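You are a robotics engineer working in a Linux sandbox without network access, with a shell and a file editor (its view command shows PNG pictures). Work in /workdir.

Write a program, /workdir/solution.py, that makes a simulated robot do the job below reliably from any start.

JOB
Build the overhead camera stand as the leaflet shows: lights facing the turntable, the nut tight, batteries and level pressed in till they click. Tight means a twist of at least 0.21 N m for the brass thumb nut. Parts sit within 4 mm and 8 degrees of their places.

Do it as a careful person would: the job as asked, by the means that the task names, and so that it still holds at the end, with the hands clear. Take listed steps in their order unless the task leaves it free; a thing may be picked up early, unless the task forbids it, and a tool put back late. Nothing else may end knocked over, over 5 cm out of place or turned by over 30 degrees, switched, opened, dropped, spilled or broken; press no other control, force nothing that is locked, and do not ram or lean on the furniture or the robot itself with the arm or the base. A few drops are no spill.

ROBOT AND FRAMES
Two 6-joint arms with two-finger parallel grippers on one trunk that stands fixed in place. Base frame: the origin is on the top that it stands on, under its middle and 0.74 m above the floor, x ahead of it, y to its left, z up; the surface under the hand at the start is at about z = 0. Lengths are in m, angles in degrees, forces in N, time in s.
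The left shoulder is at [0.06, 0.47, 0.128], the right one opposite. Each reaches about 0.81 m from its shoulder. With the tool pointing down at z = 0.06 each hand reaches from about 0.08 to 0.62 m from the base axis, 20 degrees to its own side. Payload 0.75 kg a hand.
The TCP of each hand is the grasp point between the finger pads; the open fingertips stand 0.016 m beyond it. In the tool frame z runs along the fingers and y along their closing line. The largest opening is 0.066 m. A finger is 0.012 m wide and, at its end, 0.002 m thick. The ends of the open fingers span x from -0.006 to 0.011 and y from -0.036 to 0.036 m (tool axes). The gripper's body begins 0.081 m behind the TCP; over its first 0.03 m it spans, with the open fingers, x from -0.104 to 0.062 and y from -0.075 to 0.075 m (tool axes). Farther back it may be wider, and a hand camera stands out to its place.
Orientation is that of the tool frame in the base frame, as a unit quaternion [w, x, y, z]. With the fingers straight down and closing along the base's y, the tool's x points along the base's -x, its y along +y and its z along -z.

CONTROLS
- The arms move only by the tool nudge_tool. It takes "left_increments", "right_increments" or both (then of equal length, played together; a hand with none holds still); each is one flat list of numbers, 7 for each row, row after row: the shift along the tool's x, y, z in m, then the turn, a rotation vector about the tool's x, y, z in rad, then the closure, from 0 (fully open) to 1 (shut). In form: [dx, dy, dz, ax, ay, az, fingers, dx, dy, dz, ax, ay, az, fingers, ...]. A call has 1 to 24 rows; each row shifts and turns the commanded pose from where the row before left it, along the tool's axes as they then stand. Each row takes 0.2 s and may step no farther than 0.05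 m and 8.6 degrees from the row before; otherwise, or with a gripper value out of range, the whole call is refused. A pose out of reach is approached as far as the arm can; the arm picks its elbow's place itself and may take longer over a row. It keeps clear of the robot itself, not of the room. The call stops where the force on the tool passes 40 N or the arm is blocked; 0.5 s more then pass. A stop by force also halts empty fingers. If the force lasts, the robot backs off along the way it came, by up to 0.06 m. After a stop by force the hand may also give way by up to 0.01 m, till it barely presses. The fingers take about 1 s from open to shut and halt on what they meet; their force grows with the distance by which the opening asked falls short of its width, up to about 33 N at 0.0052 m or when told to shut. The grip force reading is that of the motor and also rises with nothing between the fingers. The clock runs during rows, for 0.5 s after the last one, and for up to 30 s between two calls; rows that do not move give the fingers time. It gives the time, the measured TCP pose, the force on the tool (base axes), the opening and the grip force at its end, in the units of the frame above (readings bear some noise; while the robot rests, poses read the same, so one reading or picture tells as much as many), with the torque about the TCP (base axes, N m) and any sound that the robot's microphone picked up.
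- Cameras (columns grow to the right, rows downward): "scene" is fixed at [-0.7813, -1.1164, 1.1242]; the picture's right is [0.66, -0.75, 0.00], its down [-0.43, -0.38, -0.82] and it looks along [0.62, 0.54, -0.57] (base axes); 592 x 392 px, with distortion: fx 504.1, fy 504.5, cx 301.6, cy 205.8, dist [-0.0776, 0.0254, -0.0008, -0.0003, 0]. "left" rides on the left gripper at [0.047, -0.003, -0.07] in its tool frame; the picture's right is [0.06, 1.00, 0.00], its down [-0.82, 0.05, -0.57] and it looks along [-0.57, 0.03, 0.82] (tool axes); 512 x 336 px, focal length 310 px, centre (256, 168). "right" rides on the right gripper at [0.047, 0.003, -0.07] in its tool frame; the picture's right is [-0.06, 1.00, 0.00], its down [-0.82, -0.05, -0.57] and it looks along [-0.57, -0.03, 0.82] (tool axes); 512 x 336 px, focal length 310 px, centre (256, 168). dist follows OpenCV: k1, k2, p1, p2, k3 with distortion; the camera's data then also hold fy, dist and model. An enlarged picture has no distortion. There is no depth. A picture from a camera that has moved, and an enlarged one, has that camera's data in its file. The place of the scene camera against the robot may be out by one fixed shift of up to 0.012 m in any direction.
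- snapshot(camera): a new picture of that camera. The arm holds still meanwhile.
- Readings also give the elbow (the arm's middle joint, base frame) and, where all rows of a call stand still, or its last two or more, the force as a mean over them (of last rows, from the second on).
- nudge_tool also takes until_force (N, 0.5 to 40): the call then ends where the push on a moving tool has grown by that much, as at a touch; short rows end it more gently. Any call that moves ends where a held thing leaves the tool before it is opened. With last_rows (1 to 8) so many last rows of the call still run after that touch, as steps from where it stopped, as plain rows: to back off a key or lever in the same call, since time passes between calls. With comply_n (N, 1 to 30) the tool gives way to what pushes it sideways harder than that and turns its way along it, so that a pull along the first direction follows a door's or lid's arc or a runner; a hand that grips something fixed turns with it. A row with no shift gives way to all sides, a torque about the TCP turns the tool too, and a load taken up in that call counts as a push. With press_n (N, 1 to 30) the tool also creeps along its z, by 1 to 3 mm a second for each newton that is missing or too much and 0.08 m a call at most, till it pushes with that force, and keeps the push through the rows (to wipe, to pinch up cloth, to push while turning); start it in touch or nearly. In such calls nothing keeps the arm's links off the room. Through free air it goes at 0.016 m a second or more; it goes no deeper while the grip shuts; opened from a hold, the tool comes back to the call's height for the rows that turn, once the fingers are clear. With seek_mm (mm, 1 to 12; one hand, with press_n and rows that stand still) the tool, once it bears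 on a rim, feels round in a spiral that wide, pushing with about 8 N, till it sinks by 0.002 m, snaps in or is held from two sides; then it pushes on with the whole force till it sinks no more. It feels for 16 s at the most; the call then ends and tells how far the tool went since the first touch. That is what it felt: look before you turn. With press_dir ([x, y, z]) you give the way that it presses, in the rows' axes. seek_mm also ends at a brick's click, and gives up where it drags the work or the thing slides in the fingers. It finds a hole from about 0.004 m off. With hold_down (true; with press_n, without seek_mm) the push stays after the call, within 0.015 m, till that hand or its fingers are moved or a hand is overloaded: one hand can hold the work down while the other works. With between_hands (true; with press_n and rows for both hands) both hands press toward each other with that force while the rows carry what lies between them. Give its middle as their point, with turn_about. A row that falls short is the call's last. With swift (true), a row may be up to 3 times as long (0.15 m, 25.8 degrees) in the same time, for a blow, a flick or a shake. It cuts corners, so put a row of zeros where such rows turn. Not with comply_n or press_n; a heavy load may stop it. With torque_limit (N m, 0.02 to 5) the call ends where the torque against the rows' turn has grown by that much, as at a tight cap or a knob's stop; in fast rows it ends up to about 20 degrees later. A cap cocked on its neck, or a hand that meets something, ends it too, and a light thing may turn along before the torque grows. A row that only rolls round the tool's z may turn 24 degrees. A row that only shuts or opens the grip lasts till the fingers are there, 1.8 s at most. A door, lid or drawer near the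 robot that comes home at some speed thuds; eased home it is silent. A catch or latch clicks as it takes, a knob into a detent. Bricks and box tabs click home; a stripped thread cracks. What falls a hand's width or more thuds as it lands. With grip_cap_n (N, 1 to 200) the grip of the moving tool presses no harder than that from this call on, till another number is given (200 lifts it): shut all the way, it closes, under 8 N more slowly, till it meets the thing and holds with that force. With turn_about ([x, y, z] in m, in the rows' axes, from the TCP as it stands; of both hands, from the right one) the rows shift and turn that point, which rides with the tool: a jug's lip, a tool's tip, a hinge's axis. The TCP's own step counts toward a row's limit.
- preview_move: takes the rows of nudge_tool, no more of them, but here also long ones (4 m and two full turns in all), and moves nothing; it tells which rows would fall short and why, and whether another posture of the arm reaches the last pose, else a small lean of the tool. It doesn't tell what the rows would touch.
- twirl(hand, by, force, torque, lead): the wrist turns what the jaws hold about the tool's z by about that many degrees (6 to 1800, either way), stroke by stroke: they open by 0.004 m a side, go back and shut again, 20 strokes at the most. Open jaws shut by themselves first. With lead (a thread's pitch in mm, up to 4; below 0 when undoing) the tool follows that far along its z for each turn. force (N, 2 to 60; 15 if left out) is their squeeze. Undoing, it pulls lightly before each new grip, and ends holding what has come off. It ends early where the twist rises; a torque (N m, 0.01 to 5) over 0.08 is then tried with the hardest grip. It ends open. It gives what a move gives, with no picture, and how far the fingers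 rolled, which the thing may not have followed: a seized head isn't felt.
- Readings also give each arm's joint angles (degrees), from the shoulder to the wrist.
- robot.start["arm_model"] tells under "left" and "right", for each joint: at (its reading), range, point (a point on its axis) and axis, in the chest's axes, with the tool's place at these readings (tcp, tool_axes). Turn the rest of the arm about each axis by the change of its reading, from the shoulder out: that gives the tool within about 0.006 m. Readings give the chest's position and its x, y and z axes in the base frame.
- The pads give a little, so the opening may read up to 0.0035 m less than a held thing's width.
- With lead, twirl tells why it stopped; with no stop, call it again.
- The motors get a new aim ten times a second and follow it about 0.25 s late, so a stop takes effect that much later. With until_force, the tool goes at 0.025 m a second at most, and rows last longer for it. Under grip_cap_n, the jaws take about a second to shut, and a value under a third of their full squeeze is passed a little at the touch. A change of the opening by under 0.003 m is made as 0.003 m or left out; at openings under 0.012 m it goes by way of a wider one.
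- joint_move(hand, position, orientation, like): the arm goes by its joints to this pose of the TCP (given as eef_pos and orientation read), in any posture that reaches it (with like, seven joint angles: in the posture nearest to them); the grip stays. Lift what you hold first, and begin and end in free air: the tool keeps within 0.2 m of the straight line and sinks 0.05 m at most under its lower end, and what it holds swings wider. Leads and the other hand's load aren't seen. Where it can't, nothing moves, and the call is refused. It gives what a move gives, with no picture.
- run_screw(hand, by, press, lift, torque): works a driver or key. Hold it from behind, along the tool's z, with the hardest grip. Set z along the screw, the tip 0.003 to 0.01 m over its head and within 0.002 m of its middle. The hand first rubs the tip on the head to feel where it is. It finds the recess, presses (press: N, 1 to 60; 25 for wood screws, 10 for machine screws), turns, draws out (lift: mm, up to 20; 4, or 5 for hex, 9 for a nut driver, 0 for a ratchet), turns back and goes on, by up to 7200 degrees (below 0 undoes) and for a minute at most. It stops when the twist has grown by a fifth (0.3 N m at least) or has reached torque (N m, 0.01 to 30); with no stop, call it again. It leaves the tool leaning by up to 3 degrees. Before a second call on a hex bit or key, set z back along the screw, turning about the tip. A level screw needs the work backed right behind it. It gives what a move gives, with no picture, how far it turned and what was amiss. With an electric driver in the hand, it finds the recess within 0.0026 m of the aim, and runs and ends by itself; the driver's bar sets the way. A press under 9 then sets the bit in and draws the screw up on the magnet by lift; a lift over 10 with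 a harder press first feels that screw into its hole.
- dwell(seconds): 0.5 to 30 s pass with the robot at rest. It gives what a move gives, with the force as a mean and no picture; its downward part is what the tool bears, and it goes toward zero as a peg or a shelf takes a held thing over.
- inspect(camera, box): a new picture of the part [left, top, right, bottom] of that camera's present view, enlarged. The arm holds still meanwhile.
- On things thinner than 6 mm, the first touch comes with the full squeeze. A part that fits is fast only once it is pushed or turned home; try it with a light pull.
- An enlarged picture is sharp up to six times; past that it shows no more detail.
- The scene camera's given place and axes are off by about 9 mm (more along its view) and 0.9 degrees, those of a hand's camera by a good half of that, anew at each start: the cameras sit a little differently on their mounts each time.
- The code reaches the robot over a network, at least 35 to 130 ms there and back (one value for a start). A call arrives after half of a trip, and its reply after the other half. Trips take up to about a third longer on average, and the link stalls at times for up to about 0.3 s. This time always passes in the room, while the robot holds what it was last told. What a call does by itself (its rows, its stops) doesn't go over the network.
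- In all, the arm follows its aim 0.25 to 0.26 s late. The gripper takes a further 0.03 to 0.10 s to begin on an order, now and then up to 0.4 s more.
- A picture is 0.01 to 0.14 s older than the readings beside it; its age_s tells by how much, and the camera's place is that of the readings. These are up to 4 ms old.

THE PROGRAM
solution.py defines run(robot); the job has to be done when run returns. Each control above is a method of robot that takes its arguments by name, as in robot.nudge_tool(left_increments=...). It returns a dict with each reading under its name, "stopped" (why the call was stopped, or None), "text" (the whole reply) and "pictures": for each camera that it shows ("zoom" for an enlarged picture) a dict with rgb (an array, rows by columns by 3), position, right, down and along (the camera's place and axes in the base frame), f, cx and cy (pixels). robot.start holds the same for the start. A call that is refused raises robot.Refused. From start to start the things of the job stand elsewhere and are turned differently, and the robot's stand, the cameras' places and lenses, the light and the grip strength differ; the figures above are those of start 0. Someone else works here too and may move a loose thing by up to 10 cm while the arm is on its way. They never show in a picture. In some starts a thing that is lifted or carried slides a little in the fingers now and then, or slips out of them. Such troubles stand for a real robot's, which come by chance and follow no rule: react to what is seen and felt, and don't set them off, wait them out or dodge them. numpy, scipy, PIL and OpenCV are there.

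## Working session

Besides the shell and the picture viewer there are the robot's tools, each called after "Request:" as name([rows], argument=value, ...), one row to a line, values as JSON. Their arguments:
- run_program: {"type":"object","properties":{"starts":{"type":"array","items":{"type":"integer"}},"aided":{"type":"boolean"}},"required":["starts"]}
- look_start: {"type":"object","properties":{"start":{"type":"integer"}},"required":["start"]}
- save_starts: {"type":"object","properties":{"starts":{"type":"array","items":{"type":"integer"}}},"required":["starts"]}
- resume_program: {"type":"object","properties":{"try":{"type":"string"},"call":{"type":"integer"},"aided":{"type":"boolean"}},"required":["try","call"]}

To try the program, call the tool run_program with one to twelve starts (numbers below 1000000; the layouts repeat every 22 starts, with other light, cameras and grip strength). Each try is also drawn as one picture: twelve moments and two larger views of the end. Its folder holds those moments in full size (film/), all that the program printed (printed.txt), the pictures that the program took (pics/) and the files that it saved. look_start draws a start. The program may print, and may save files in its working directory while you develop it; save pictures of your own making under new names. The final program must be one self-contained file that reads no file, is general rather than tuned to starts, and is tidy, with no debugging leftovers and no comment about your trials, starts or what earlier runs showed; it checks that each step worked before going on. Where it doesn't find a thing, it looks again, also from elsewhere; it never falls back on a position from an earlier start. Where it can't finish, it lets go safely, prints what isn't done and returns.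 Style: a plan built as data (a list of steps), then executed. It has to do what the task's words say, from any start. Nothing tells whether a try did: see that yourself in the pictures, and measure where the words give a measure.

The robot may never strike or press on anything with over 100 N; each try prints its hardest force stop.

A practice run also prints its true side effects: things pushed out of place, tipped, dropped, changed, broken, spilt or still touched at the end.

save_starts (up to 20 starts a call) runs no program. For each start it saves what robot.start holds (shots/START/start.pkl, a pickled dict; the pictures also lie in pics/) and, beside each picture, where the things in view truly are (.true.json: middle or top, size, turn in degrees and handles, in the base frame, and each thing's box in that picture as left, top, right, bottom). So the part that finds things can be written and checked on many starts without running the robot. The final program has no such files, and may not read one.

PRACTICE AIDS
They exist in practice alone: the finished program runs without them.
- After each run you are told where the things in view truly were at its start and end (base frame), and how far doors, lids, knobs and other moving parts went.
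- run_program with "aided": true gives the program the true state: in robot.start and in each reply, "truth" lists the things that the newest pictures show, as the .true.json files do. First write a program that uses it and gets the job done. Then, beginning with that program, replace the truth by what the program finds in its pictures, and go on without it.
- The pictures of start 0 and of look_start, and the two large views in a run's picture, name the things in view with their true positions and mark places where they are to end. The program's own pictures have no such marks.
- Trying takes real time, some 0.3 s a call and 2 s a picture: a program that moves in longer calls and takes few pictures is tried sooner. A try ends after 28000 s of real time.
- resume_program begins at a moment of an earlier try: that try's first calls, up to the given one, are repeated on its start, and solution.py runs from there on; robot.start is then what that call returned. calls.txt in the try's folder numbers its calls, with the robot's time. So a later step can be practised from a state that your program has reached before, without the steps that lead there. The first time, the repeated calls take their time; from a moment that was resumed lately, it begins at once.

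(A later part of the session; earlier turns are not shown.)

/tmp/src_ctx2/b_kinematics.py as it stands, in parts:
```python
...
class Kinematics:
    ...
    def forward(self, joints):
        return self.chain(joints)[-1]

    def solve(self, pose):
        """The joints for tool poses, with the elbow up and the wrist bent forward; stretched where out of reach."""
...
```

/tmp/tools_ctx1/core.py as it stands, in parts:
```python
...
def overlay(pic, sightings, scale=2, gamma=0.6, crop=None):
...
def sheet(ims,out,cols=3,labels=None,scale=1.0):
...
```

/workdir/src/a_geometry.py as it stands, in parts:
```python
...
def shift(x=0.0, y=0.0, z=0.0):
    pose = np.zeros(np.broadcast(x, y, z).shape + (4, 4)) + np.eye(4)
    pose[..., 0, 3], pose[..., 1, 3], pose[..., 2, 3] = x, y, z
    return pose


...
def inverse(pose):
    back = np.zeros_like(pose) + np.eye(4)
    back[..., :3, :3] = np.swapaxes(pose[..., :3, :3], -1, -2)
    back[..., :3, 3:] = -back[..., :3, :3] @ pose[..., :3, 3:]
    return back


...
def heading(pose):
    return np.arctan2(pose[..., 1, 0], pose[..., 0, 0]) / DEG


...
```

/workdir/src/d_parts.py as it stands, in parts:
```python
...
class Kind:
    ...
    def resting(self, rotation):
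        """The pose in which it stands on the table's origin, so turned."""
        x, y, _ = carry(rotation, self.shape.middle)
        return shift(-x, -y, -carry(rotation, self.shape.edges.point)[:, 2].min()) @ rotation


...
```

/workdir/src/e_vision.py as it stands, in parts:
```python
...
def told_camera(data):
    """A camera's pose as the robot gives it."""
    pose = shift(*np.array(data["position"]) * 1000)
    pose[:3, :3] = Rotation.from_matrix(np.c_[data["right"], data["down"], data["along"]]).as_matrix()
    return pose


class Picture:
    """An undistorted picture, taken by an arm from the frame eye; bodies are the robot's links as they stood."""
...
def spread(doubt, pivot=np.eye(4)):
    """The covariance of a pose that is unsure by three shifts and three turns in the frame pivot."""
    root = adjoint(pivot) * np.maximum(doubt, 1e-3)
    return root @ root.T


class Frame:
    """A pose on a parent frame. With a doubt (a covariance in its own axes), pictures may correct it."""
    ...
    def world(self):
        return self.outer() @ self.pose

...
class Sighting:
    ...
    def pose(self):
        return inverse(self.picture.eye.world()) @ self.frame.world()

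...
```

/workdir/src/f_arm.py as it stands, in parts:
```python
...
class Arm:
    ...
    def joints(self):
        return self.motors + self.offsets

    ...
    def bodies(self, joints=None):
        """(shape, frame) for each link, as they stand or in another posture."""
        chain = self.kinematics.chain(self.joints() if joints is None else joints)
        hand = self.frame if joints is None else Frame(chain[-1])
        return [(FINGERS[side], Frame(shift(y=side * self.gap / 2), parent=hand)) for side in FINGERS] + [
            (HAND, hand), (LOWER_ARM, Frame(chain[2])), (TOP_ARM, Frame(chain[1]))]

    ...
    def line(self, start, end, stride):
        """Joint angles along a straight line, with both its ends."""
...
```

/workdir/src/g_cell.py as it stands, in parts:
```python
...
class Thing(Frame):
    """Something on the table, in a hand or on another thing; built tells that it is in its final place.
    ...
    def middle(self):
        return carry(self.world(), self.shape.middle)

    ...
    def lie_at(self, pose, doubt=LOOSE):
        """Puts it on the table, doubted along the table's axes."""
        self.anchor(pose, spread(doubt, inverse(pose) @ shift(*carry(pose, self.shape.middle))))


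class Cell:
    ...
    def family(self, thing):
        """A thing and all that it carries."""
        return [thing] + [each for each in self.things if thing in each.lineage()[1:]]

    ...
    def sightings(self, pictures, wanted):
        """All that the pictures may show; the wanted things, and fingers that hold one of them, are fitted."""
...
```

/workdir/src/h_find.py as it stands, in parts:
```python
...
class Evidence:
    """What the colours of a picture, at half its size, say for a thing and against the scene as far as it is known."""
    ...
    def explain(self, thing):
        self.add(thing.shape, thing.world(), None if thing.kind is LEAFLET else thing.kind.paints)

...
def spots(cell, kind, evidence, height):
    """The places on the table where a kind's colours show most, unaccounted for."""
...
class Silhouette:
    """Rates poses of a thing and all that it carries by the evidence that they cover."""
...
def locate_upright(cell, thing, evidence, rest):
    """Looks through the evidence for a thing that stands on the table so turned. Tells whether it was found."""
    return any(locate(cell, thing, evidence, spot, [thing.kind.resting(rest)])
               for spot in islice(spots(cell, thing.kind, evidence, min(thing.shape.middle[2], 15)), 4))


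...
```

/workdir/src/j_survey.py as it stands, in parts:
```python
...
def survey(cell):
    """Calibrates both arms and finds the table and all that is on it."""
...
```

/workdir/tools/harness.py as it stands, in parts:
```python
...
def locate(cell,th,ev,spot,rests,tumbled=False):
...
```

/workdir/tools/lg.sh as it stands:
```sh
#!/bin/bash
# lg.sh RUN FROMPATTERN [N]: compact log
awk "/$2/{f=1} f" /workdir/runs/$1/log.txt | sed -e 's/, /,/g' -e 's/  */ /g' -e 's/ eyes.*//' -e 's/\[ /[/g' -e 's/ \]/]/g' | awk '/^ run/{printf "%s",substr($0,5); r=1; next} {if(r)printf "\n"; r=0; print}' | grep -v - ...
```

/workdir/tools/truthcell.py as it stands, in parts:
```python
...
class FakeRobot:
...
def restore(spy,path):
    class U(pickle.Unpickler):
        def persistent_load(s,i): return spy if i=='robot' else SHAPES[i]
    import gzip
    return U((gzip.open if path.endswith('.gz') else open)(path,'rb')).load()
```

View /workdir/pics/m.png

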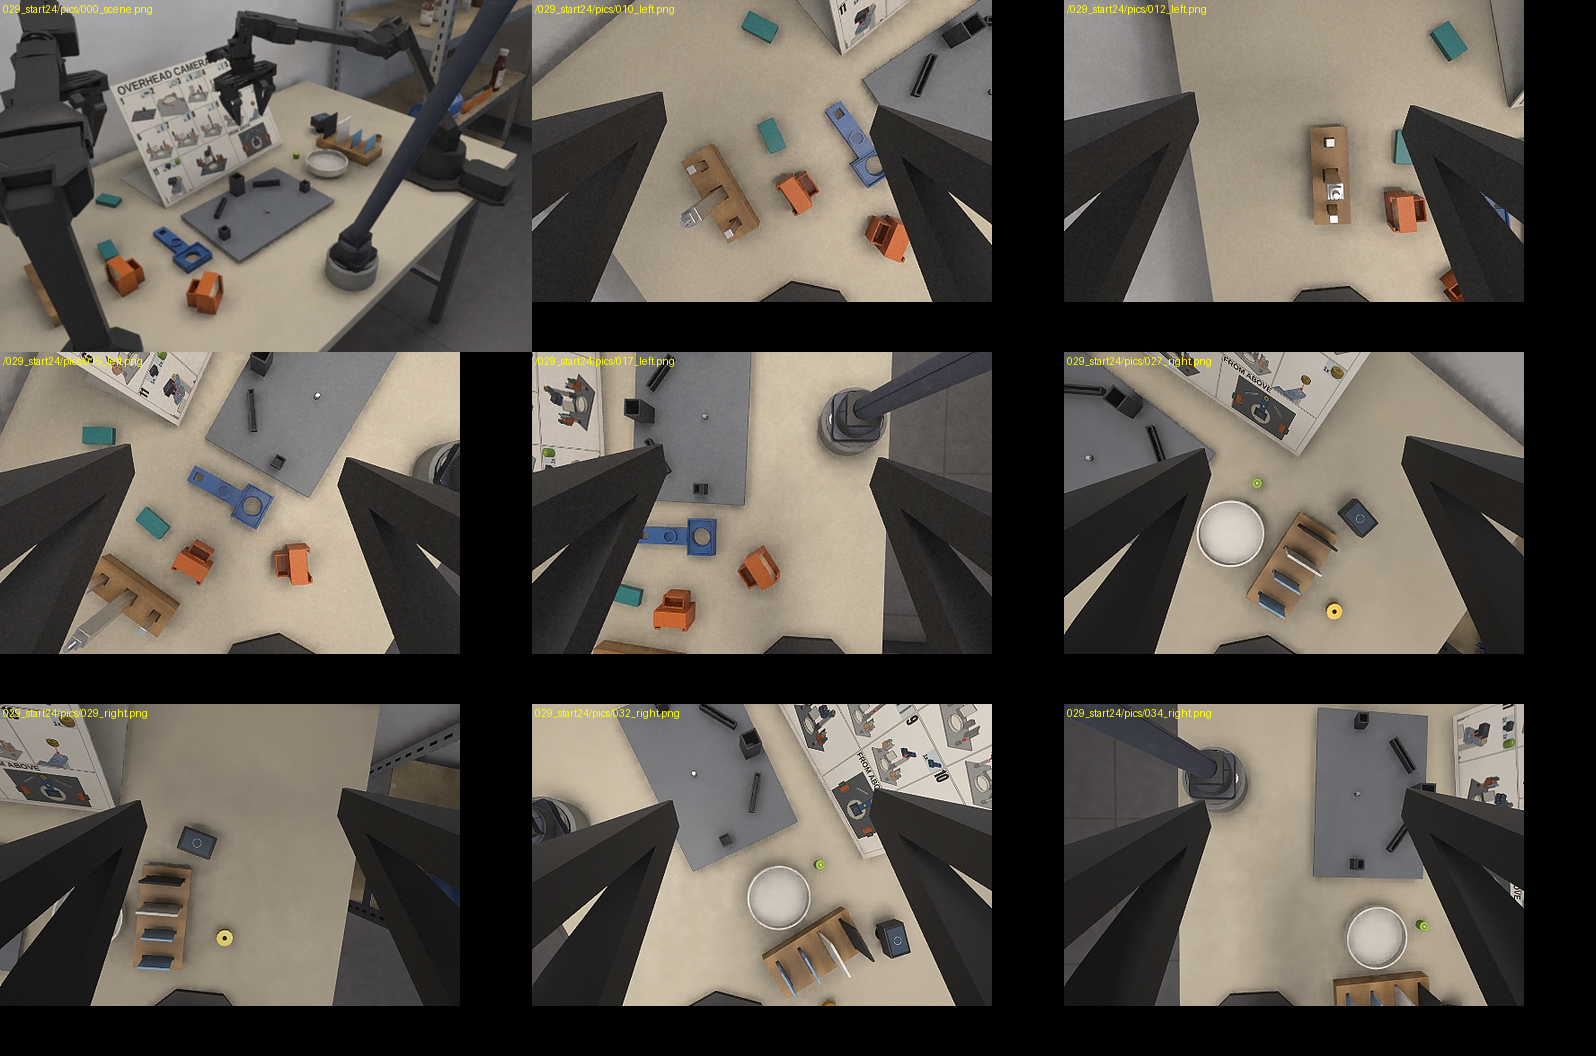

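View /workdir/pics/m2.png

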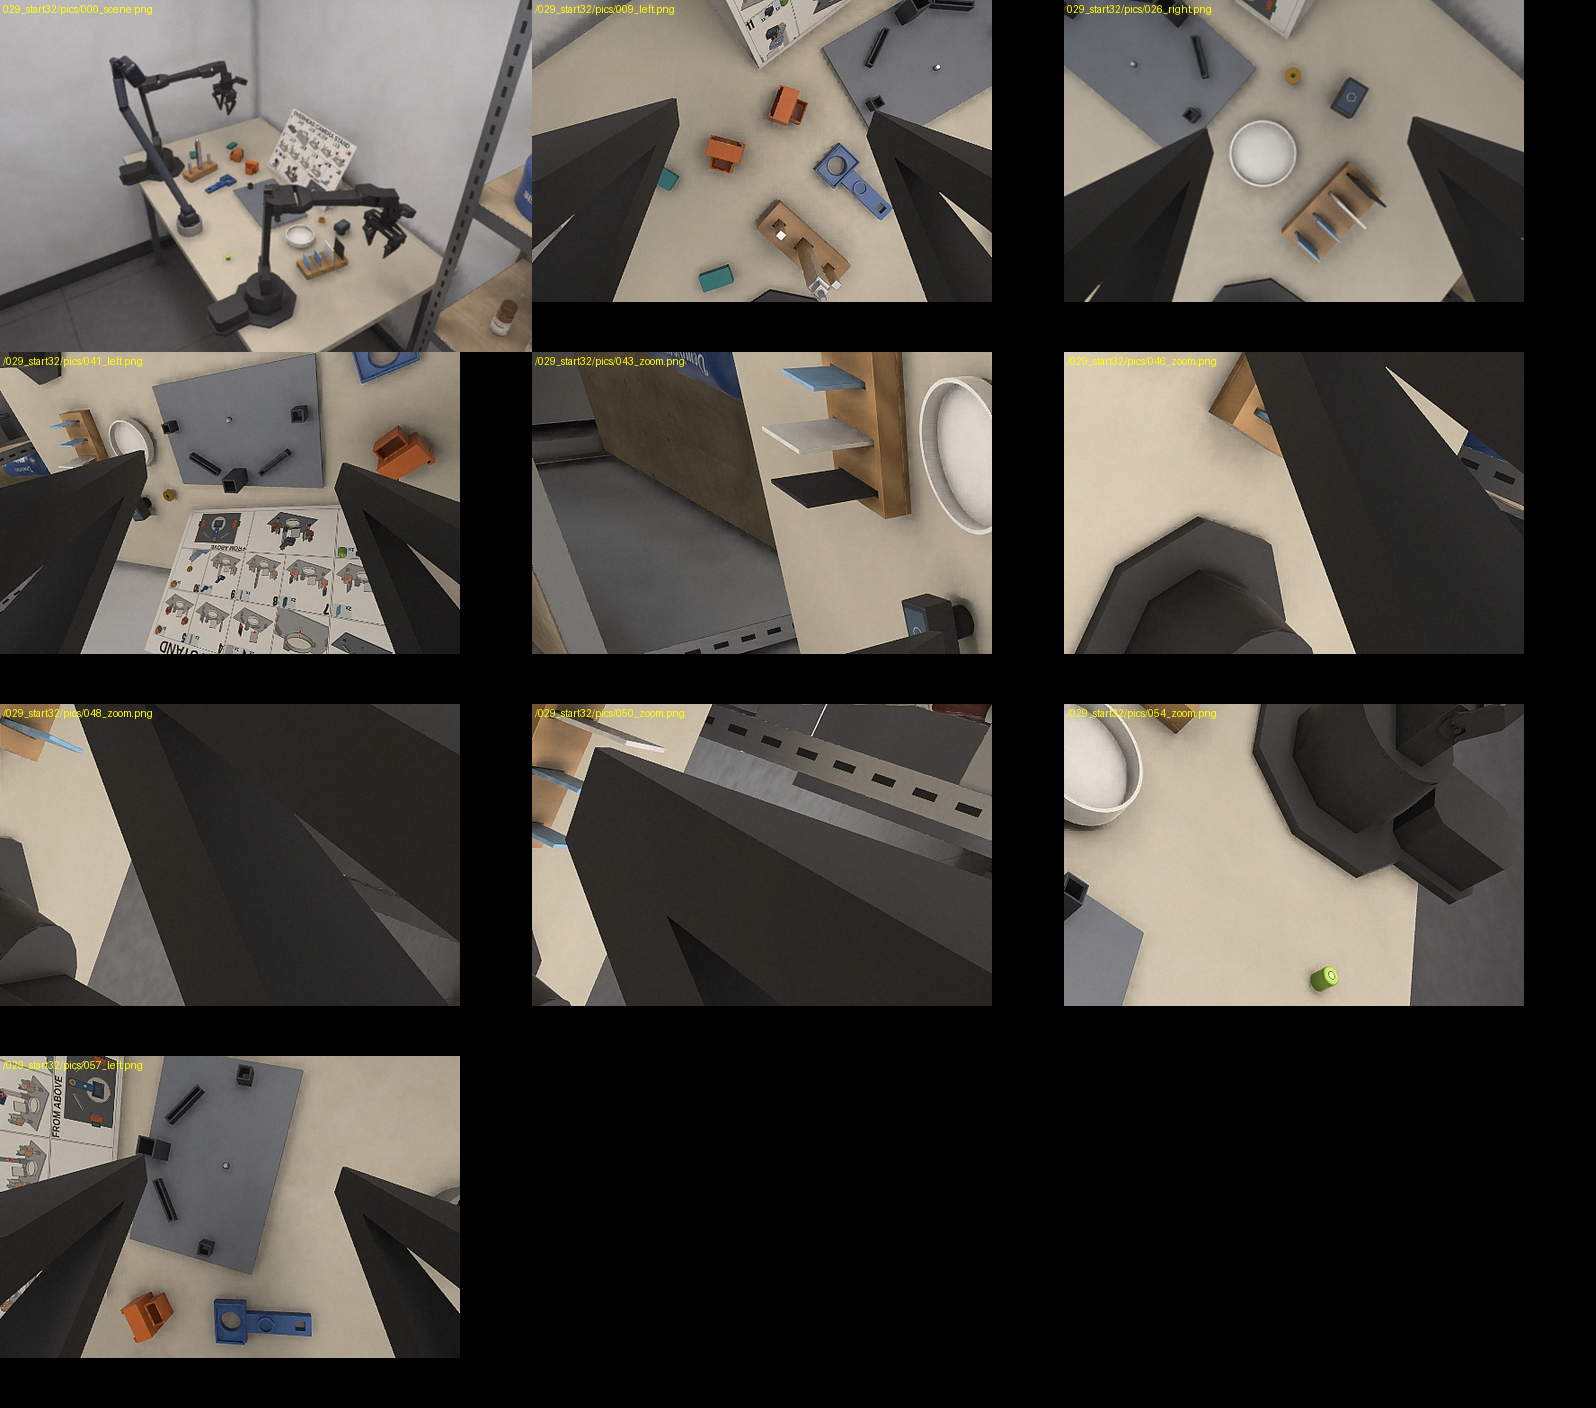

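```bash
cd /workdir; export OMP_NUM_THREADS=1; cat > /tmp/s24.py <<'E'
import sys; sys.path.insert(0,'/workdir/tools')
import core
from truthcell import *
cell,pictures=restore(None,'/workdir/runs/029_start%s/stock.pkl.gz'%sys.argv[1])
_so=core.support_of
_rate=core.Silhouette.rate
ev=[Evidence(cell,p) for p in pictures]
print([a.table_tone for a in cell.arms])
for kind,contents in [(LEAFLET,[])]+STOCK:
    thing=Thing(kind,np.eye(4)); cell.things+=[thing]+[Thing(e,p,spread(IN_HOLDER),thing) for e,p in contents]
    outs=[]
    def so(f,S):
        r=_so(f,S); outs.append('%s %.2f/%d'%(f.name[-5:],*r)); return r
    core.support_of=so
    ok=locate_upright(cell,thing,ev,LYING if kind is BATTERY else np.eye(4))
    print(kind.name,ok,thing.middle().round(),round(heading(thing.pose)),' '.join(outs)[:400])
    if kind is BLOCK or kind is RACK:
        S=cell.sightings(pictures,cell.family(thing))
        print(list(islice(spots(cell,kind,ev,15),4)))
    if ok:
        for e,m in product(ev,cell.family(thing)): e.explain(m)
S=cell.sightings(pictures,cell.things)
sheet([overlay(p,S,1) for p in pictures],'m.png',3)
E
python3 /tmp/s24.py 24
```

```text
[array([5.17, 0.2 , 0.03]), array([5.12, 0.19, 0.03])]
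leaflet True [532. -79. 133.] 93 aflet 0.41/1323 aflet 0.37/1176 aflet 0.42/1198 aflet 0.76/1546
card rack True [361. 447.  13.] -95  rack 0.67/1535 fuser 0.52/219 fuser 0.52/214  card 0.38/323  card 0.54/200  rack 0.67/1494 fuser 0.44/149 fuser 0.47/233  card 0.44/319  card 0.50/285
[array([ 275., -375.,   15.]), array([380.  , 425.  , 105.79]), array([295.  , 435.  ,  20.77]), array([ 390., -375.,   15.])]
post block False [ 295. -374.   15.] -176 block 0.63/1245  post 0.52/206 olumn 0.34/544  post 0.37/205 block 0.63/1252  post 0.39/206 olumn 0.34/541  post 0.51/205
[array([ 250.  , -370.  ,   45.13]), array([ 345. , -370. ,  100.9]), array([ 290.  , -380.  ,  193.71]), array([ 330., -435.,   15.])]
turntable True [ 277. -268.   14.] -124 table 0.97/736
camera arm True [294. 197.   9.] 90 a arm 0.92/1377
panel light True [143. 246.  25.] 124 light 0.93/831 light 0.62/881 light 0.56/864 light 0.55/852 light 0.53/889
panel light True [286. 324.  25.] 0 light 0.93/869 light 0.56/825 light 0.55/880 light 0.56/882 light 0.58/907
light battery True [386. 309.   7.] -101 ttery 0.98/335 ttery 0.97/335
light battery True [550. 220.   7.] -64 ttery 0.99/345
small camera True [ 426. -424.   25.] -101 amera 0.97/744 amera 0.61/714
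brass thumb nut True [ 270. -495.    8.] -100 b nut 0.95/137
bubble level True [ 371. -251.    8.] -90 level 0.96/113
```

View /workdir/pics/m.png

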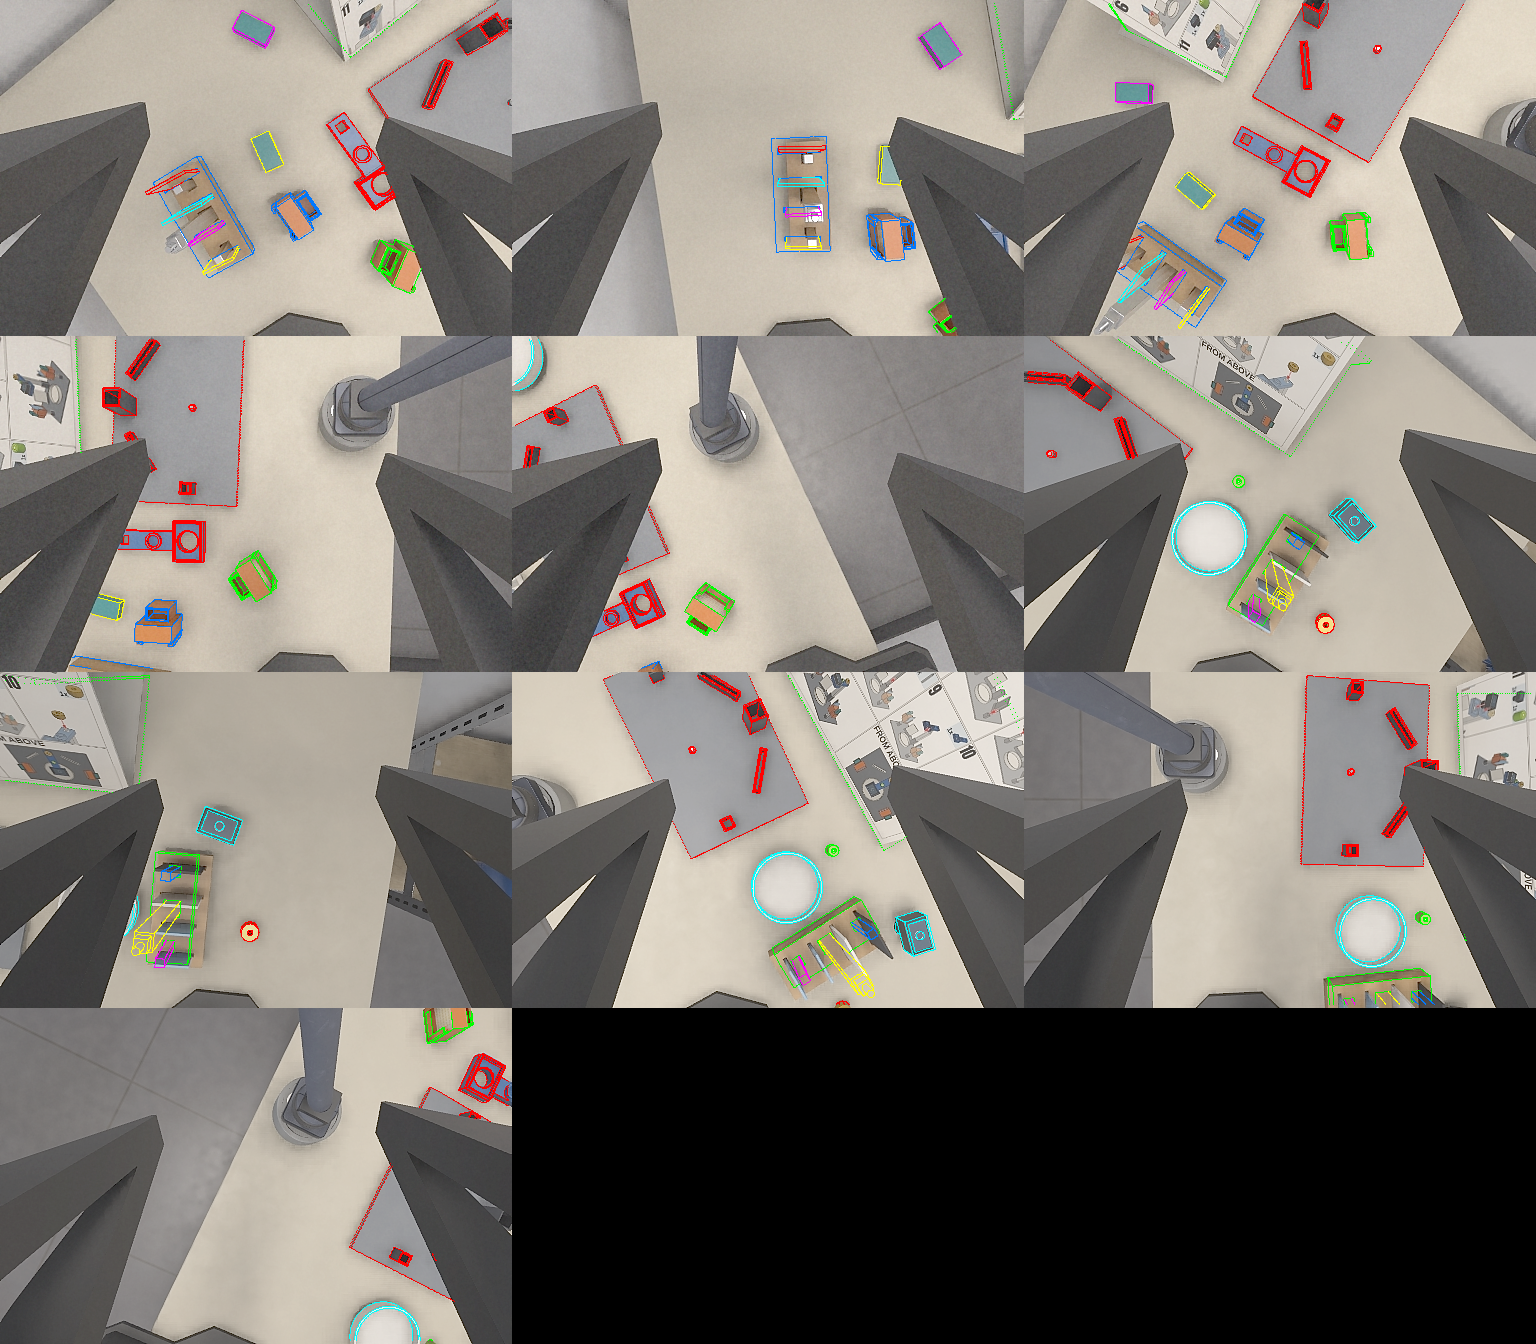

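```bash
cd /workdir; export OMP_NUM_THREADS=1; ls runs/*/stock.pkl.gz | wc -l; for k in 25 28 22 26 23 7 9; do grep -h "^stock" runs/029_start$k/log.txt | sed -e 's/  */ /g' | cut -c1-420; done; cat > /tmp/s25.py <<'E'
import sys; sys.path.insert(0,'/workdir/tools')
import core
from truthcell import *
_so=core.support_of
for path in sys.argv[1:]:
  cell,pictures=restore(None,path)
  ev=[Evidence(cell,p) for p in pictures]; line=[]
  for kind,contents in [(LEAFLET,[])]+STOCK:
    thing=Thing(kind,np.eye(4)); cell.things+=[thing]+[Thing(e,p,spread(IN_HOLDER),thing) for e,p in contents]
    res=[]
    for spot in islice(spots(cell,kind,ev,min(thing.shape.middle[2],15)),3):
        outs=[]
        def so(f,S):
            r=_so(f,S); outs.append(r); return r
        core.support_of=so
        locate(cell,thing,ev,spot,[kind.resting(LYING if kind is BATTERY else np.eye(4))])
        n=len(cell.family(thing)); o=np.array(outs).reshape(-1,n,2)
        s=((o[...,0]*o[...,1]).sum(1)/np.maximum(o[...,1].sum(1),1)).max() if len(o) else 0
        res.append((s,thing.pose.copy(),o[0,:,1].sum() if len(o) else 0))
    line.append(kind.name.split()[-1][:4]+' '+'/'.join('%.0f'%(100*r[0]) for r in res if r[0]))
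    thing.lie_at(max(res,key=lambda r:r[0])[1] if res else shift(z=-FAR))
    for e,m in product(ev,cell.family(thing)): e.explain(m)
  print(path.split('/')[1],' '.join(line),flush=True)
E
ls runs/*/stock.pkl.gz > /tmp/L; (python3 /tmp/s25.py $(awk 'NR%2' /tmp/L) > /tmp/o1 2>&1 &) ; timeout 560 python3 /tmp/s25.py $(awk 'NR%2==0' /tmp/L) > /tmp/o2 2>&1; sleep 15; cat /tmp/o1 /tmp/o2
```

```text
20
stock base [-10.1 -3.3 0.3] leaflet uth rack uth diffuser [ -40.9 -742.3 -1. ] diffuser [ 4.6 -746.4 -0.8] card [ 135.4 -753.1 0.2] card [ 223.1 -760.8 0.4] block uth post [-7.2 -3.7 0.5] column [-7. -3.4 0.5] post [-8.4 -3.8 1.4] turntable [-11.5 -1.2 0.1] arm [-9. -4.1 -0.1] light [-8.3 -5.1 0.4] light [-9.2 -4.6 0.1] battery [-9. -2. 0.] battery [-9.5 -4. 0.3] camera [-11.5 -1.6 -0. ] nut [-12. -1.9 0. ] level [-1
stock base [ 5.4 -1.3 -1.1] leaflet uth rack uth diffuser [ 30.2 -850.8 -0.3] diffuser [ 73.3 -858.7 -0.1] card [ 159.1 -860.4 0.7] card [ 245.3 -858.9 0.9] block uth post [ 9.2 835.4 0.4] column [-98. 835.1 0.7] post [-98.3 811.6 0. ] turntable [ 3.9 -0.9 -0.1] arm [ 6.4 -1.4 -0.1] light [ 5.5 -1.6 0.1] light [ 6. -1. 0.1] battery [ 5.8 -0.9 -0. ] battery [ 96.2 -123.3 0.1] camera [ 5.2 -2.2 0.1] nut [ 5.3 -0.6 0.1]
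stock base [ 8.9 2.9 -2.6] leaflet uth rack uth diffuser [10.6 1.9 -0.5] diffuser [10.8 2.3 -0.5] card [10.4 2.3 0.2] card [10. 3.3 0.3] block uth post [ 5. 2.8 -0.1] column [5.9 2.8 0.5] post [5.5 3. 0.1] turntable [10.1 1. -0.1] arm [ 8. 2.9 -0. ] light [7. 2.6 0.1] light [4.2 2.2 0.2] battery [3.8 3. 0.1] battery [ 8.2 -0.6 -0. ] camera [9.7 3.3 0.2] nut [ 8. 4. -0.1] level [ 9.2 2.8 -0.1]
stock base [ 5.7 -0.5 -0.7] leaflet uth rack uth diffuser [-0.2 0.2 -0.2] diffuser [ 0.9 -0.5 -0.1] card [ 0.6 -0.2 0.6] card [ 0.5 -1. 0.9] block uth post [ 8.6 1.2 -0. ] column [8.8 0. 0.5] post [8.2 0.5 0.1] turntable [2.4 1.5 0.2] arm [6.6 0.1 0.1] light [ 7. -1.5 0.1] light [ 8. -1.3 0.1] battery [162.4 213.1 0.1] battery [7.4 1.4 0. ] camera [ 4.4 -2.4 0.2] nut [ 2.2 -1.6 0.2] level [ 1. -2.2 0. ]
stock base [-1.8 -1.9 -1. ] leaflet uth rack uth diffuser [-0.1 0.3 -0.1] diffuser [-0.2 1.2 -0.1] card [0.4 1. 0.3] card [0.6 1. 0.2] block uth post [-0.5 0. -0.2] column [-0.6 0.1 0.4] post [-0.8 0. 0.2] turntable [-0.1 -1.5 -0. ] arm [-1.6 -1.3 0. ] light [-0.8 -0.4 0.1] light [-2.6 -1. 0.1] battery [-2.2 -1.4 0.1] battery [-1.2 -1.3 0. ] camera [-2.7 -2.3 0.5] nut [-1.7 -0.4 -0.2] level [-0.8 -0.4 -0. ]
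stock base [-0.5 1.7 -1. ] leaflet uth rack uth diffuser [ 2.9 -0.4 -0.2] diffuser [ 2.8 -0.1 0. ] card [ 2.7 -0.1 0.6] card [2.1 1.3 0.9] block uth post [-2.1 -1.6 -0.2] column [-2.6 0.3 0.6] post [-2.1 1.3 0.3] turntable [ 1.6 0.3 -0.1] arm [-0.8 0.1 0.1] light [-2.3 -0.8 0.1] light [-0.2 1.8 0.2] battery [294.2 53. 0.1] battery [-1.4 2.6 0. ] camera [ 0.9 1. -0. ] nut [ 3. -1.2 0.1] level [ 2.5 1.6 -0. ]
stock base [ 0.9 -3.6 -1.7] leaflet uth rack uth diffuser [-4. -2.2 -0.2] diffuser [-4. -2. -0.1] card [-4.5 -2.9 0.6] card [-4.3 -2.5 0.9] block uth post [ 2.5 -4.6 0.2] column [ 3.6 -4. 0.7] post [ 4.3 -3.9 0.2] turntable [-0.7 -1.9 -0. ] arm [ 2.7 -3.4 0.1] light [ 2.1 -4.7 0. ] light [ 1.6 -4.3 0. ] battery [ 4. -2.3 0.1] battery [ 39.9 165.8 0. ] camera [-0.7 -5.2 -0.1] nut [ 0.3 -1.4 -0.1] level [-3.7 -3.6 0. ]
027_start0 leaf 98/93 rack 53/89/90 bloc 91/91 turn 86/87 arm 89/91 ligh 86/88 ligh 86 batt 97/98 batt 97 came 91 nut 87 leve 83
027_start3 leaf 95/86/41 rack 48/90/48 bloc 90/91 turn 86/87 arm 85/86 ligh 84/84 ligh 84 batt 98/96 batt 96 came 79 nut 88 leve 88
028_start0 leaf 98/94 rack 53/90/90 bloc 91/90 turn 86/86 arm 89/90 ligh 85/87 ligh 85 batt 96/98 batt 96 came 92 nut 86 leve 84
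028_start2 leaf 95/87/31 rack 49/94/94 bloc 82/91 turn 96/38 arm 82/83 ligh 83/86 ligh 83 batt 95/96 batt 95 came 95/26 nut 92 leve 92
028_start6 leaf 94/80 rack 50/94/50 bloc 88/88/53 turn 90 arm 85/42 ligh 88/84 ligh 84 batt 97/97 batt 97 came 91 nut 89 leve 90
028_start8 leaf 96/87 rack 88/56/87 bloc 95/94 turn 88 arm 87/87 ligh 92/86 ligh 86 batt 98/98 batt 98 came 91 nut 90 leve 87
029_start22 leaf 96/97 rack 52/94/94 bloc 88/88 turn 93/93 arm 85/81 ligh 82/85 ligh 82 batt 96/97 batt 96 came 96 nut 89 leve 88
029_start24 leaf 41/37/76 rack 60/96/62 bloc 94/95 turn 97 arm 92/92 ligh 93/93 ligh 93 batt 98/99 batt 98 came 98 nut 95 leve 96
029_start26 leaf 94/23/84 rack 92/49/90 bloc 93/92 turn 94/94 arm 90/90 ligh 92/86 ligh 87 batt 98/99 batt 98 came 93 nut 87 leve 74
027_start1 leaf 92/26 rack 45/87/88 bloc 92/92 turn 89 arm 84 ligh 90/86 ligh 86 batt 98/98 batt 98 came 92 nut 87 leve 80
027_start5 leaf 31/89 rack 51/91/91 bloc 88/89 turn 91/91 arm 85/47 ligh 86/84 ligh 85 batt 98/97 batt 97 came 86 nut 89 leve 85
028_start1 leaf 30/31 rack 41/88/89 bloc 92/92 turn 87/42/42 arm 85 ligh 91/85 ligh 85 batt 98/98 batt 98 came 47/41 nut  leve 70/31/34
028_start4 leaf 95/14/95 rack 91/47/84 bloc 92/92/92 turn 90 arm 88/88 ligh 92/87 ligh 88 batt 94/99 batt 95 came 89 nut 82 leve 69
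028_start7 leaf 79/79/88 rack 95/50/50 bloc 92/92 turn 95 arm 88/90 ligh 85/87 ligh 85 batt 98/96 batt 96 came 97 nut 94 leve 94
028_start9 leaf 29/84 rack 51/92/92 bloc 93/93 turn 90/91 arm 86/86 ligh 92/89 ligh 89 batt 99/98 batt 98 came 95 nut 94 leve 88
029_start23 leaf 28/30/40 rack 47/91/49 bloc 92/92 turn 92/46/48 arm 84 ligh 91/87 ligh 87 batt 94/98 batt 98 came  nut 80 leve 79/31/31
029_start25 leaf 94/40/90 rack 57/88/88 bloc 93/94 turn 87/87 arm 90/91 ligh 90/93 ligh 90 batt 98/95 batt 96 came 79 nut 90 leve 85
029_start28 leaf 31/94 rack 58/94/60 bloc 93/93/49 turn 92 arm 93/54 ligh 92/93 ligh 92 batt 98/99 batt 98 came 95/96 nut 93 leve 88
029_start9 leaf 29/81 rack 51/92/92 bloc 92/92 turn 89/91 arm 86/86 ligh 93/88 ligh 88 batt 99/98 batt 98 came 94 nut 93 leve 90
```

```bash
cd /workdir; export OMP_NUM_THREADS=1; cat src/f_arm.py; cat runs/029_start32/pics/041_left.json; head -c 600 runs/029_start32/calls.txt; tools/lg.sh 029_start23 "." 6 200
```

```text
# ---------------------------------------------------------------- one arm with its hand and camera

HAND_DOUBT = spread((2, 2, 2, 0.4, 0.4, 0.4))
PARKED = np.array([6.0, -30, 100, 0, 80, 0])
FRICTION = np.array([0.13, 0.5, 0.55, 0.2, 0.15, 0.5])
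TOUCH, FIRM_PUSH = 26.0, 33.0
STIFFNESS = np.array([2500, 4700, 4200, 1200, 1500, 500])  # N mm for each degree


class Trouble(Exception):
    """Something went wrong that another try may mend."""


class Failure(Exception):
    """The job can't be finished."""


class Arm:
    """Knows where its hand truly is: the motors' angles plus fixed offsets, corrected locally by pictures.

    The joints trail their orders. So each order leads the goal by the friction, in degrees, and by a learnt bias.
    """

    def __init__(self, robot, hand):
        self.robot, self.hand, self.peer, self.held = robot, hand, None, None
        self.kinematics = Kinematics(robot.start, hand)
        self.aim = pose_from_reading(robot.start, hand)
        self.mount = inverse(self.aim) @ told_camera(robot.start["pictures"][hand])
        self.whole, self.table_tone = Picture(robot.start["pictures"][hand], self, None), np.zeros(3)
        self.offsets, self.bias, self.play, self.strain = np.zeros((4, 6))
        self.motors = self.goal = self.kinematics.solve(self.aim)
        self.frame, self.friction, self.closure, self.clicks = Frame(self.aim), FRICTION, 0.0, 0
        self.held_gap, self.adrift = 0.0, True
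        self.note(robot.start)

    def note(self, reply):
        drift = self.drift()
        self.motors = self.kinematics.solve(pose_from_reading(reply, self.hand))
        self.gap = reply[self.hand + "_finger_gap"] * 1000
        self.force, self.torque = np.array(reply[self.hand + "_wrist_force"]), np.array(reply[self.hand + "_torque"])
        self.frame.anchor(drift @ self.kinematics.forward(self.joints()), HAND_DOUBT)

    def moved(self, reply):
        """Takes in the reply to a move. Earlier pictures keep the frame that the hand had then."""
        self.frame = copy(self.frame)
        if self.held:
            self.held.parent = self.frame
        self.clicks += any(sound in reply["text"].partition("heard:")[2] for sound in ("snap", "click"))
        self.note(reply)
        self.peer.note(reply)

    def joints(self):
        return self.motors + self.offsets

    def drift(self):
        return self.frame.pose @ inverse(self.kinematics.forward(self.joints()))

    def joints_for(self, pose):
        return self.kinematics.solve(inverse(self.drift()) @ pose)

    def goal_pose(self):
        return self.drift() @ self.kinematics.forward(self.goal)

    def leeway(self, joints):
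        return np.minimum(self.kinematics.leeway(joints), self.kinematics.leeway(joints - self.offsets))

    def bodies(self, joints=None):
        """(shape, frame) for each link, as they stand or in another posture."""
        chain = self.kinematics.chain(self.joints() if joints is None else joints)
        hand = self.frame if joints is None else Frame(chain[-1])
        return [(FINGERS[side], Frame(shift(y=side * self.gap / 2), parent=hand)) for side in FINGERS] + [
            (HAND, hand), (LOWER_ARM, Frame(chain[2])), (TOP_ARM, Frame(chain[1]))]

    def space(self, postures):
        """(shape, pose) for each link in each of the postures."""
        return [(shape, frame.world()) for joints in postures for shape, frame in self.bodies(joints)]

    def clouds(self, joints, gap, load=None):
        """(cloud, poses) for postures: of the hand's body, of the fingers with a held load, and of the links."""
        chain = self.kinematics.chain(joints)
        fingers = [(cloud, chain[-1] @ shift(y=side * gap / 2)) for side in FINGERS for cloud in FINGER_CLOUDS[side]]
        return ([(cloud, chain[-1]) for cloud in HAND_CLOUDS],
                fingers + ([(load.kind.cloud, chain[-1] @ load.pose)] if load else []),
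                [(cloud, chain[2]) for cloud in LOWER_ARM_CLOUDS] + [(cloud, chain[1]) for cloud in TOP_ARM_CLOUDS])

    def order(self, joints):
        self.play, self.goal = np.clip(self.play + (joints - self.goal) / 0.2, -1, 1), joints
        return joints - self.offsets + self.bias + self.play * self.friction + self.strain

    def reset_aim(self, joints):
        """Goes a short way in free air by an absolute order, so that the commanded pose is known."""
        order = self.order(joints)
        pose = self.kinematics.forward(order)
        self.moved(self.robot.joint_move(hand=self.hand, position=(pose[:3, 3] / 1000).tolist(),
                                         orientation=np.roll(Rotation.from_matrix(pose[:3, :3]).as_quat(), 1).tolist(),
                                         like=np.insert(order, 2, 0).tolist()))
        self.aim, self.adrift = pose, False

    def send(self, poses, **options):
        """Commands these poses, one to a row. Tells why it was stopped, if it was."""
        for first in range(0, len(poses), 24):
            aims = np.concatenate([[self.aim], poses[first:first + 24]])
            steps = step_of(inverse(aims[:-1]) @ aims[1:]) * np.repeat([0.001, DEG], 3)
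            rows = np.c_[steps.round(7), np.full(len(steps), self.closure)]
            reply = self.robot.nudge_tool(**{self.hand + "_increments": rows.ravel().tolist()}, **options)
            self.aim = aims[-1]
            self.moved(reply)
            stopped = reply["stopped"] or ("out of reach" if "out of reach" in reply["text"] else None)
            if stopped:
                self.aim, self.goal, self.adrift = pose_from_reading(reply, self.hand), self.joints(), True
                return stopped
            if any(arm.held and arm.gap < arm.held_gap / 2 for arm in (self, self.peer)):
                return "the held thing slipped"
        return None

    def follow(self, path, stride=45.0, **options):
        """Moves through joint angles, in rows that the robot takes."""
        orders, poses = [self.kinematics.solve(self.aim), *map(self.order, path)], []
        for here, there in zip(orders, orders[1:]):
            rows = 1
            while True:
                stretch = self.kinematics.forward(np.linspace(here, there, rows + 1))
                distance, angle = gap_between(stretch[:-1], stretch[1:])
                if distance.max() < stride and angle.max() < 8.3 and np.abs(there - here).max() < 12 * rows:
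                    break
                rows += 1
            poses += list(stretch[1:])
        return self.send(poses, **options)

    def move(self, path, stride=45.0, **options):
        stopped = self.follow(path, stride, **options)
        if stopped:
            raise Trouble(f"the {self.hand} arm was stopped ({stopped})")

    def learn(self, gain):
        """Corrects the bias by what the last move through free air missed."""
        self.bias = np.clip(self.bias + gain * np.clip(self.goal - self.joints(), -2.5, 2.5), -6, 6)

    def line(self, start, end, stride):
        """Joint angles along a straight line, with both its ends."""
        step = step_of(inverse(start) @ end)
        rows = int(max(np.linalg.norm(step[:3]) / stride, np.linalg.norm(step[3:]) / 4)) + 1
        path = self.joints_for(start @ motion(np.linspace(0, 1, rows + 1)[:, None] * step))
        if self.leeway(path).min() < min(-3, self.leeway(self.goal) - 1) or np.abs(path - self.goal).max() > 90:
            raise Trouble(f"the {self.hand} arm can't reach there")
        return path

    def glide(self, pose, stride=8.0):
        path = self.line(self.goal_pose(), pose, stride)
        self.move([0.8 * path[0] + 0.2 * path[1], *path[1:]])

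    def run_in(self, start, end, slack=0.7):
        """Runs along a line. Each joint first takes up its slack, which makes the run much the same each time.

        Tells by how much more each joint trailed than its friction accounts for.
        """
        path = self.line(start, end, 5.0)
        back = np.where(path[0] < path[-1], -slack, slack)
        self.move([path[0] + back])
        play, miss = self.play, self.goal - self.joints()
        self.move([path[0] + back / 2, *path], until_force=TOUCH)
        return (self.play - play) / 4 * (self.goal - self.joints() - miss)

    def settle(self, start, end, tip, tolerance, tries=4):
        """Repeats a run through free air until the hand's point tip ends where it should, sideways above all."""
        way = unit((end - start)[:3, 3])
        for gain in (0.9, 0.7, 0.5, 0.5, 0.5, 0.5)[:tries]:
            friction = np.clip(self.friction + 0.5 * self.run_in(start, end), 0.6 * FRICTION, 2.4 * FRICTION)
            self.friction, self.bias = friction, self.bias - self.play * (friction - self.friction)
            miss = carry(self.frame.pose, tip) - carry(end, tip)
            close = np.linalg.norm(miss - 0.6 * (miss @ way) * way) < tolerance
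            self.learn(0.5 if close else gain)
            if close:
                return

    def lean_on(self, tip, force):
        """From now on, orders lead the goal by as much as makes the hand's point tip push with that force."""
        chain = self.kinematics.chain(self.goal)
        levers = [np.cross(frame[:3, axis], carry(chain[-1], tip) - frame[:3, 3])
                  for frame, axis in zip(chain, (2, 1, 1, 2, 1, 2))]
        self.strain = self.kinematics.sense * (np.array(levers) @ force) / STIFFNESS

    def press(self, tip):
        """Pushes the hand's point tip straight down, harder and harder, till something clicks.

        The joints' friction takes a share of the push, so the last step goes up to the robot's own limit.
        """
        start, clicks, aside, force = self.frame.pose, self.clicks, np.zeros(3), 6
        while force < 75:
            last = self.clicks > clicks or self.force[2] > FIRM_PUSH
            force += 14 if last and self.clicks == clicks else 4
            self.lean_on(tip, aside - force * UP)
            stopped = self.follow([self.joints_for(start)] * 3)
            gone = carry(self.frame.pose, tip) - carry(start, tip)
            aside[:2] = np.clip(aside[:2] - 0.5 * gone[:2], -6, 6)
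            if last or stopped or np.linalg.norm(gone[:2]) > 12:
                break
        self.strain = np.zeros(6)
        self.follow([self.joints_for(shift(z=gone[2] + 3) @ start)] * 2)

    def relax(self):
        """Orders the joints to where they are, so that the hand doesn't spring aside when it lets go."""
        self.goal, self.play, self.strain = self.joints(), np.zeros(6), np.zeros(6)
        self.move([self.goal])

    def set_jaws(self, gap):
        self.closure = float(np.clip(1 - gap / WIDEST, 0, 1))
        self.send([self.aim])
{"position": [0.2416, 0.2272, 0.4325], "right": [0.3348, 0.8414, -0.4243], "down": [0.8363, -0.0579, 0.5451], "along": [0.4341, -0.5373, -0.723], "f": 310.3, "cx": 256.0, "cy": 168.0, "age_s": 0.13}1 0.9 s nudge_tool
2 2.1 s joint_move
3 3.2 s nudge_tool
4 4.6 s joint_move
5 9.9 s nudge_tool
6 10.6 s nudge_tool
7 11.4 s nudge_tool
8 11.4 s snapshot
9 12.8 s nudge_tool
10 12.8 s snapshot
11 14.9 s nudge_tool
12 15.0 s snapshot
13 16.3 s nudge_tool
14 16.4 s snapshot
15 17.7 s nudge_tool
16 17.8 s snapshot
17 23.1 s nudge_tool
18 26.0 s nudge_tool
19 32.5 s nudge_tool
20 33.2 s nudge_tool
21 33.9 s nudge_tool
22 34.0 s snapshot
23 35.3 s nudge_tool
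24 35.4 s snapshot
25 37.5 s nudge_tool
26 37.5 s snapshot
27 38.9 s nudge_tool
28 38.9 s snapshot
29 40.3 s nudge_tool
30 40.3 s snapshot
31 4cal [array([-0.54,-0.31,-0.06, 1.56,-0.23, 0.03]),array([-1.2 ,-0.21,-0.74, 3.59, 0.47, 0.62])] table [-65. 735. -755. 575.]
 find leaflet [251. -116. 32.] call 67
 FOUND [624. -114. 133.] up [-0.01 -0. 1.] no truth
stock base [-1.8 -1.9 -1.] leaflet uth rack uth diffuser [-0.1 0.3 -0.1] diffuser [-0.2 1.2 -0.1] card [0.4 1. 0.3] card [0.6 1. 0.2] block uth post [-0.5 0. -0.2] column [-0.6 0.1 0.4] post [-0.8 0. 
== checkpoint turntable_73 call 73 t 159.9
## turntable real 210 cpu 33 mem 255
```

Request:
save_starts(starts=[32])

```text
shots/32: start.pkl, pics/000_scene.true.json, pics/000_right.true.json, pics/000_left.true.json
```

```bash
cd /workdir; export OMP_NUM_THREADS=1; cat > tools/replay.py <<'E'
"""dev: replays a survey from the pictures of a run"""
import sys; sys.path.insert(0,'/workdir/tools')
import core
from truthcell import *
class Out(Exception): pass
def replay_cell(run,start):
    files=sorted(glob.glob(f'/workdir/runs/{run}/pics/*.json'))[3:]
    cell=Cell(FakeRobot(start)); nominal={a.hand:a.mount for a in cell.arms}
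    for a in cell.arms:
        a.move=lambda *x,**k:None; a.reset_aim=lambda *x:None; a.learn=lambda *x:None
    cell.travel=lambda *a:None
    def shoot(arm,target=None,field=None):
        if not files: raise Out()
        f=files.pop(0); d=json.load(open(f)); d['rgb']=np.array(Image.open(f[:-4]+'png').convert('RGB'))
        arm.motors=arm.goal=arm.kinematics.solve(told_camera(d)@inverse(nominal[arm.hand])); arm.peer.motors=arm.peer.goal=PARKED
        for a in cell.arms: a.frame=Frame(a.kinematics.forward(a.joints()),HAND_DOUBT)
        return Picture(d,arm,Frame(arm.mount,parent=arm.frame),arm.bodies()[:2]+arm.peer.bodies())
    cell.shoot=shoot
    return cell
E
cat > /tmp/r32.py <<'E'
import sys; sys.path.insert(0,'/workdir/tools')
from replay import *
cell=replay_cell('029_start32',pickle.load(open('/workdir/shots/32/start.pkl','rb')))
_so=core.support_of
def so(f,S):
    r=_so(f,S); print('  support',np.round(r,2),f.world()[:3,3].round(),round(heading(f.world()))); return r
core.support_of=so
_g=core.guess_base
def g(cell,p):
    print('table',cell.table,'base',cell.base.middle(),[s.round() for s in islice(spots(cell,BASE,[Evidence(cell,p,cell.things)],11),4)]); return _g(cell,p)
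core.guess_base=g
try: survey(cell)
except Exception as e: print(repr(e))
E
python3 /tmp/r32.py 2>&1 | head -40
```

```text
table (np.float64(-75.0), np.float64(735.0), np.float64(-715.0), np.float64(715.0)) base [355. -20.  32.] [array([ 190., -715.,   11.]), array([300., 130., 291.]), array([ 265., -715.,  291.]), array([260., 130.,  11.])]
  support [  0.75 292.32] [ 194. -737.   -1.] -6
  support [  0.84 247.77] [ 184. -735.   14.] 173
  support [  0.71 237.92] [ 142. -685.   -7.] 173
  support [0. 0.] [  70. -696.   -0.] 167
  support [  0.71 239.63] [  78. -666.  -53.] 169
  support [  0.57 580.17] [ 170. -693.  -22.] 173
  support [0. 0.] [ 157. -697.   -0.] 172
  support [0. 0.] [ 157. -697.   -0.] 172
Out()
```

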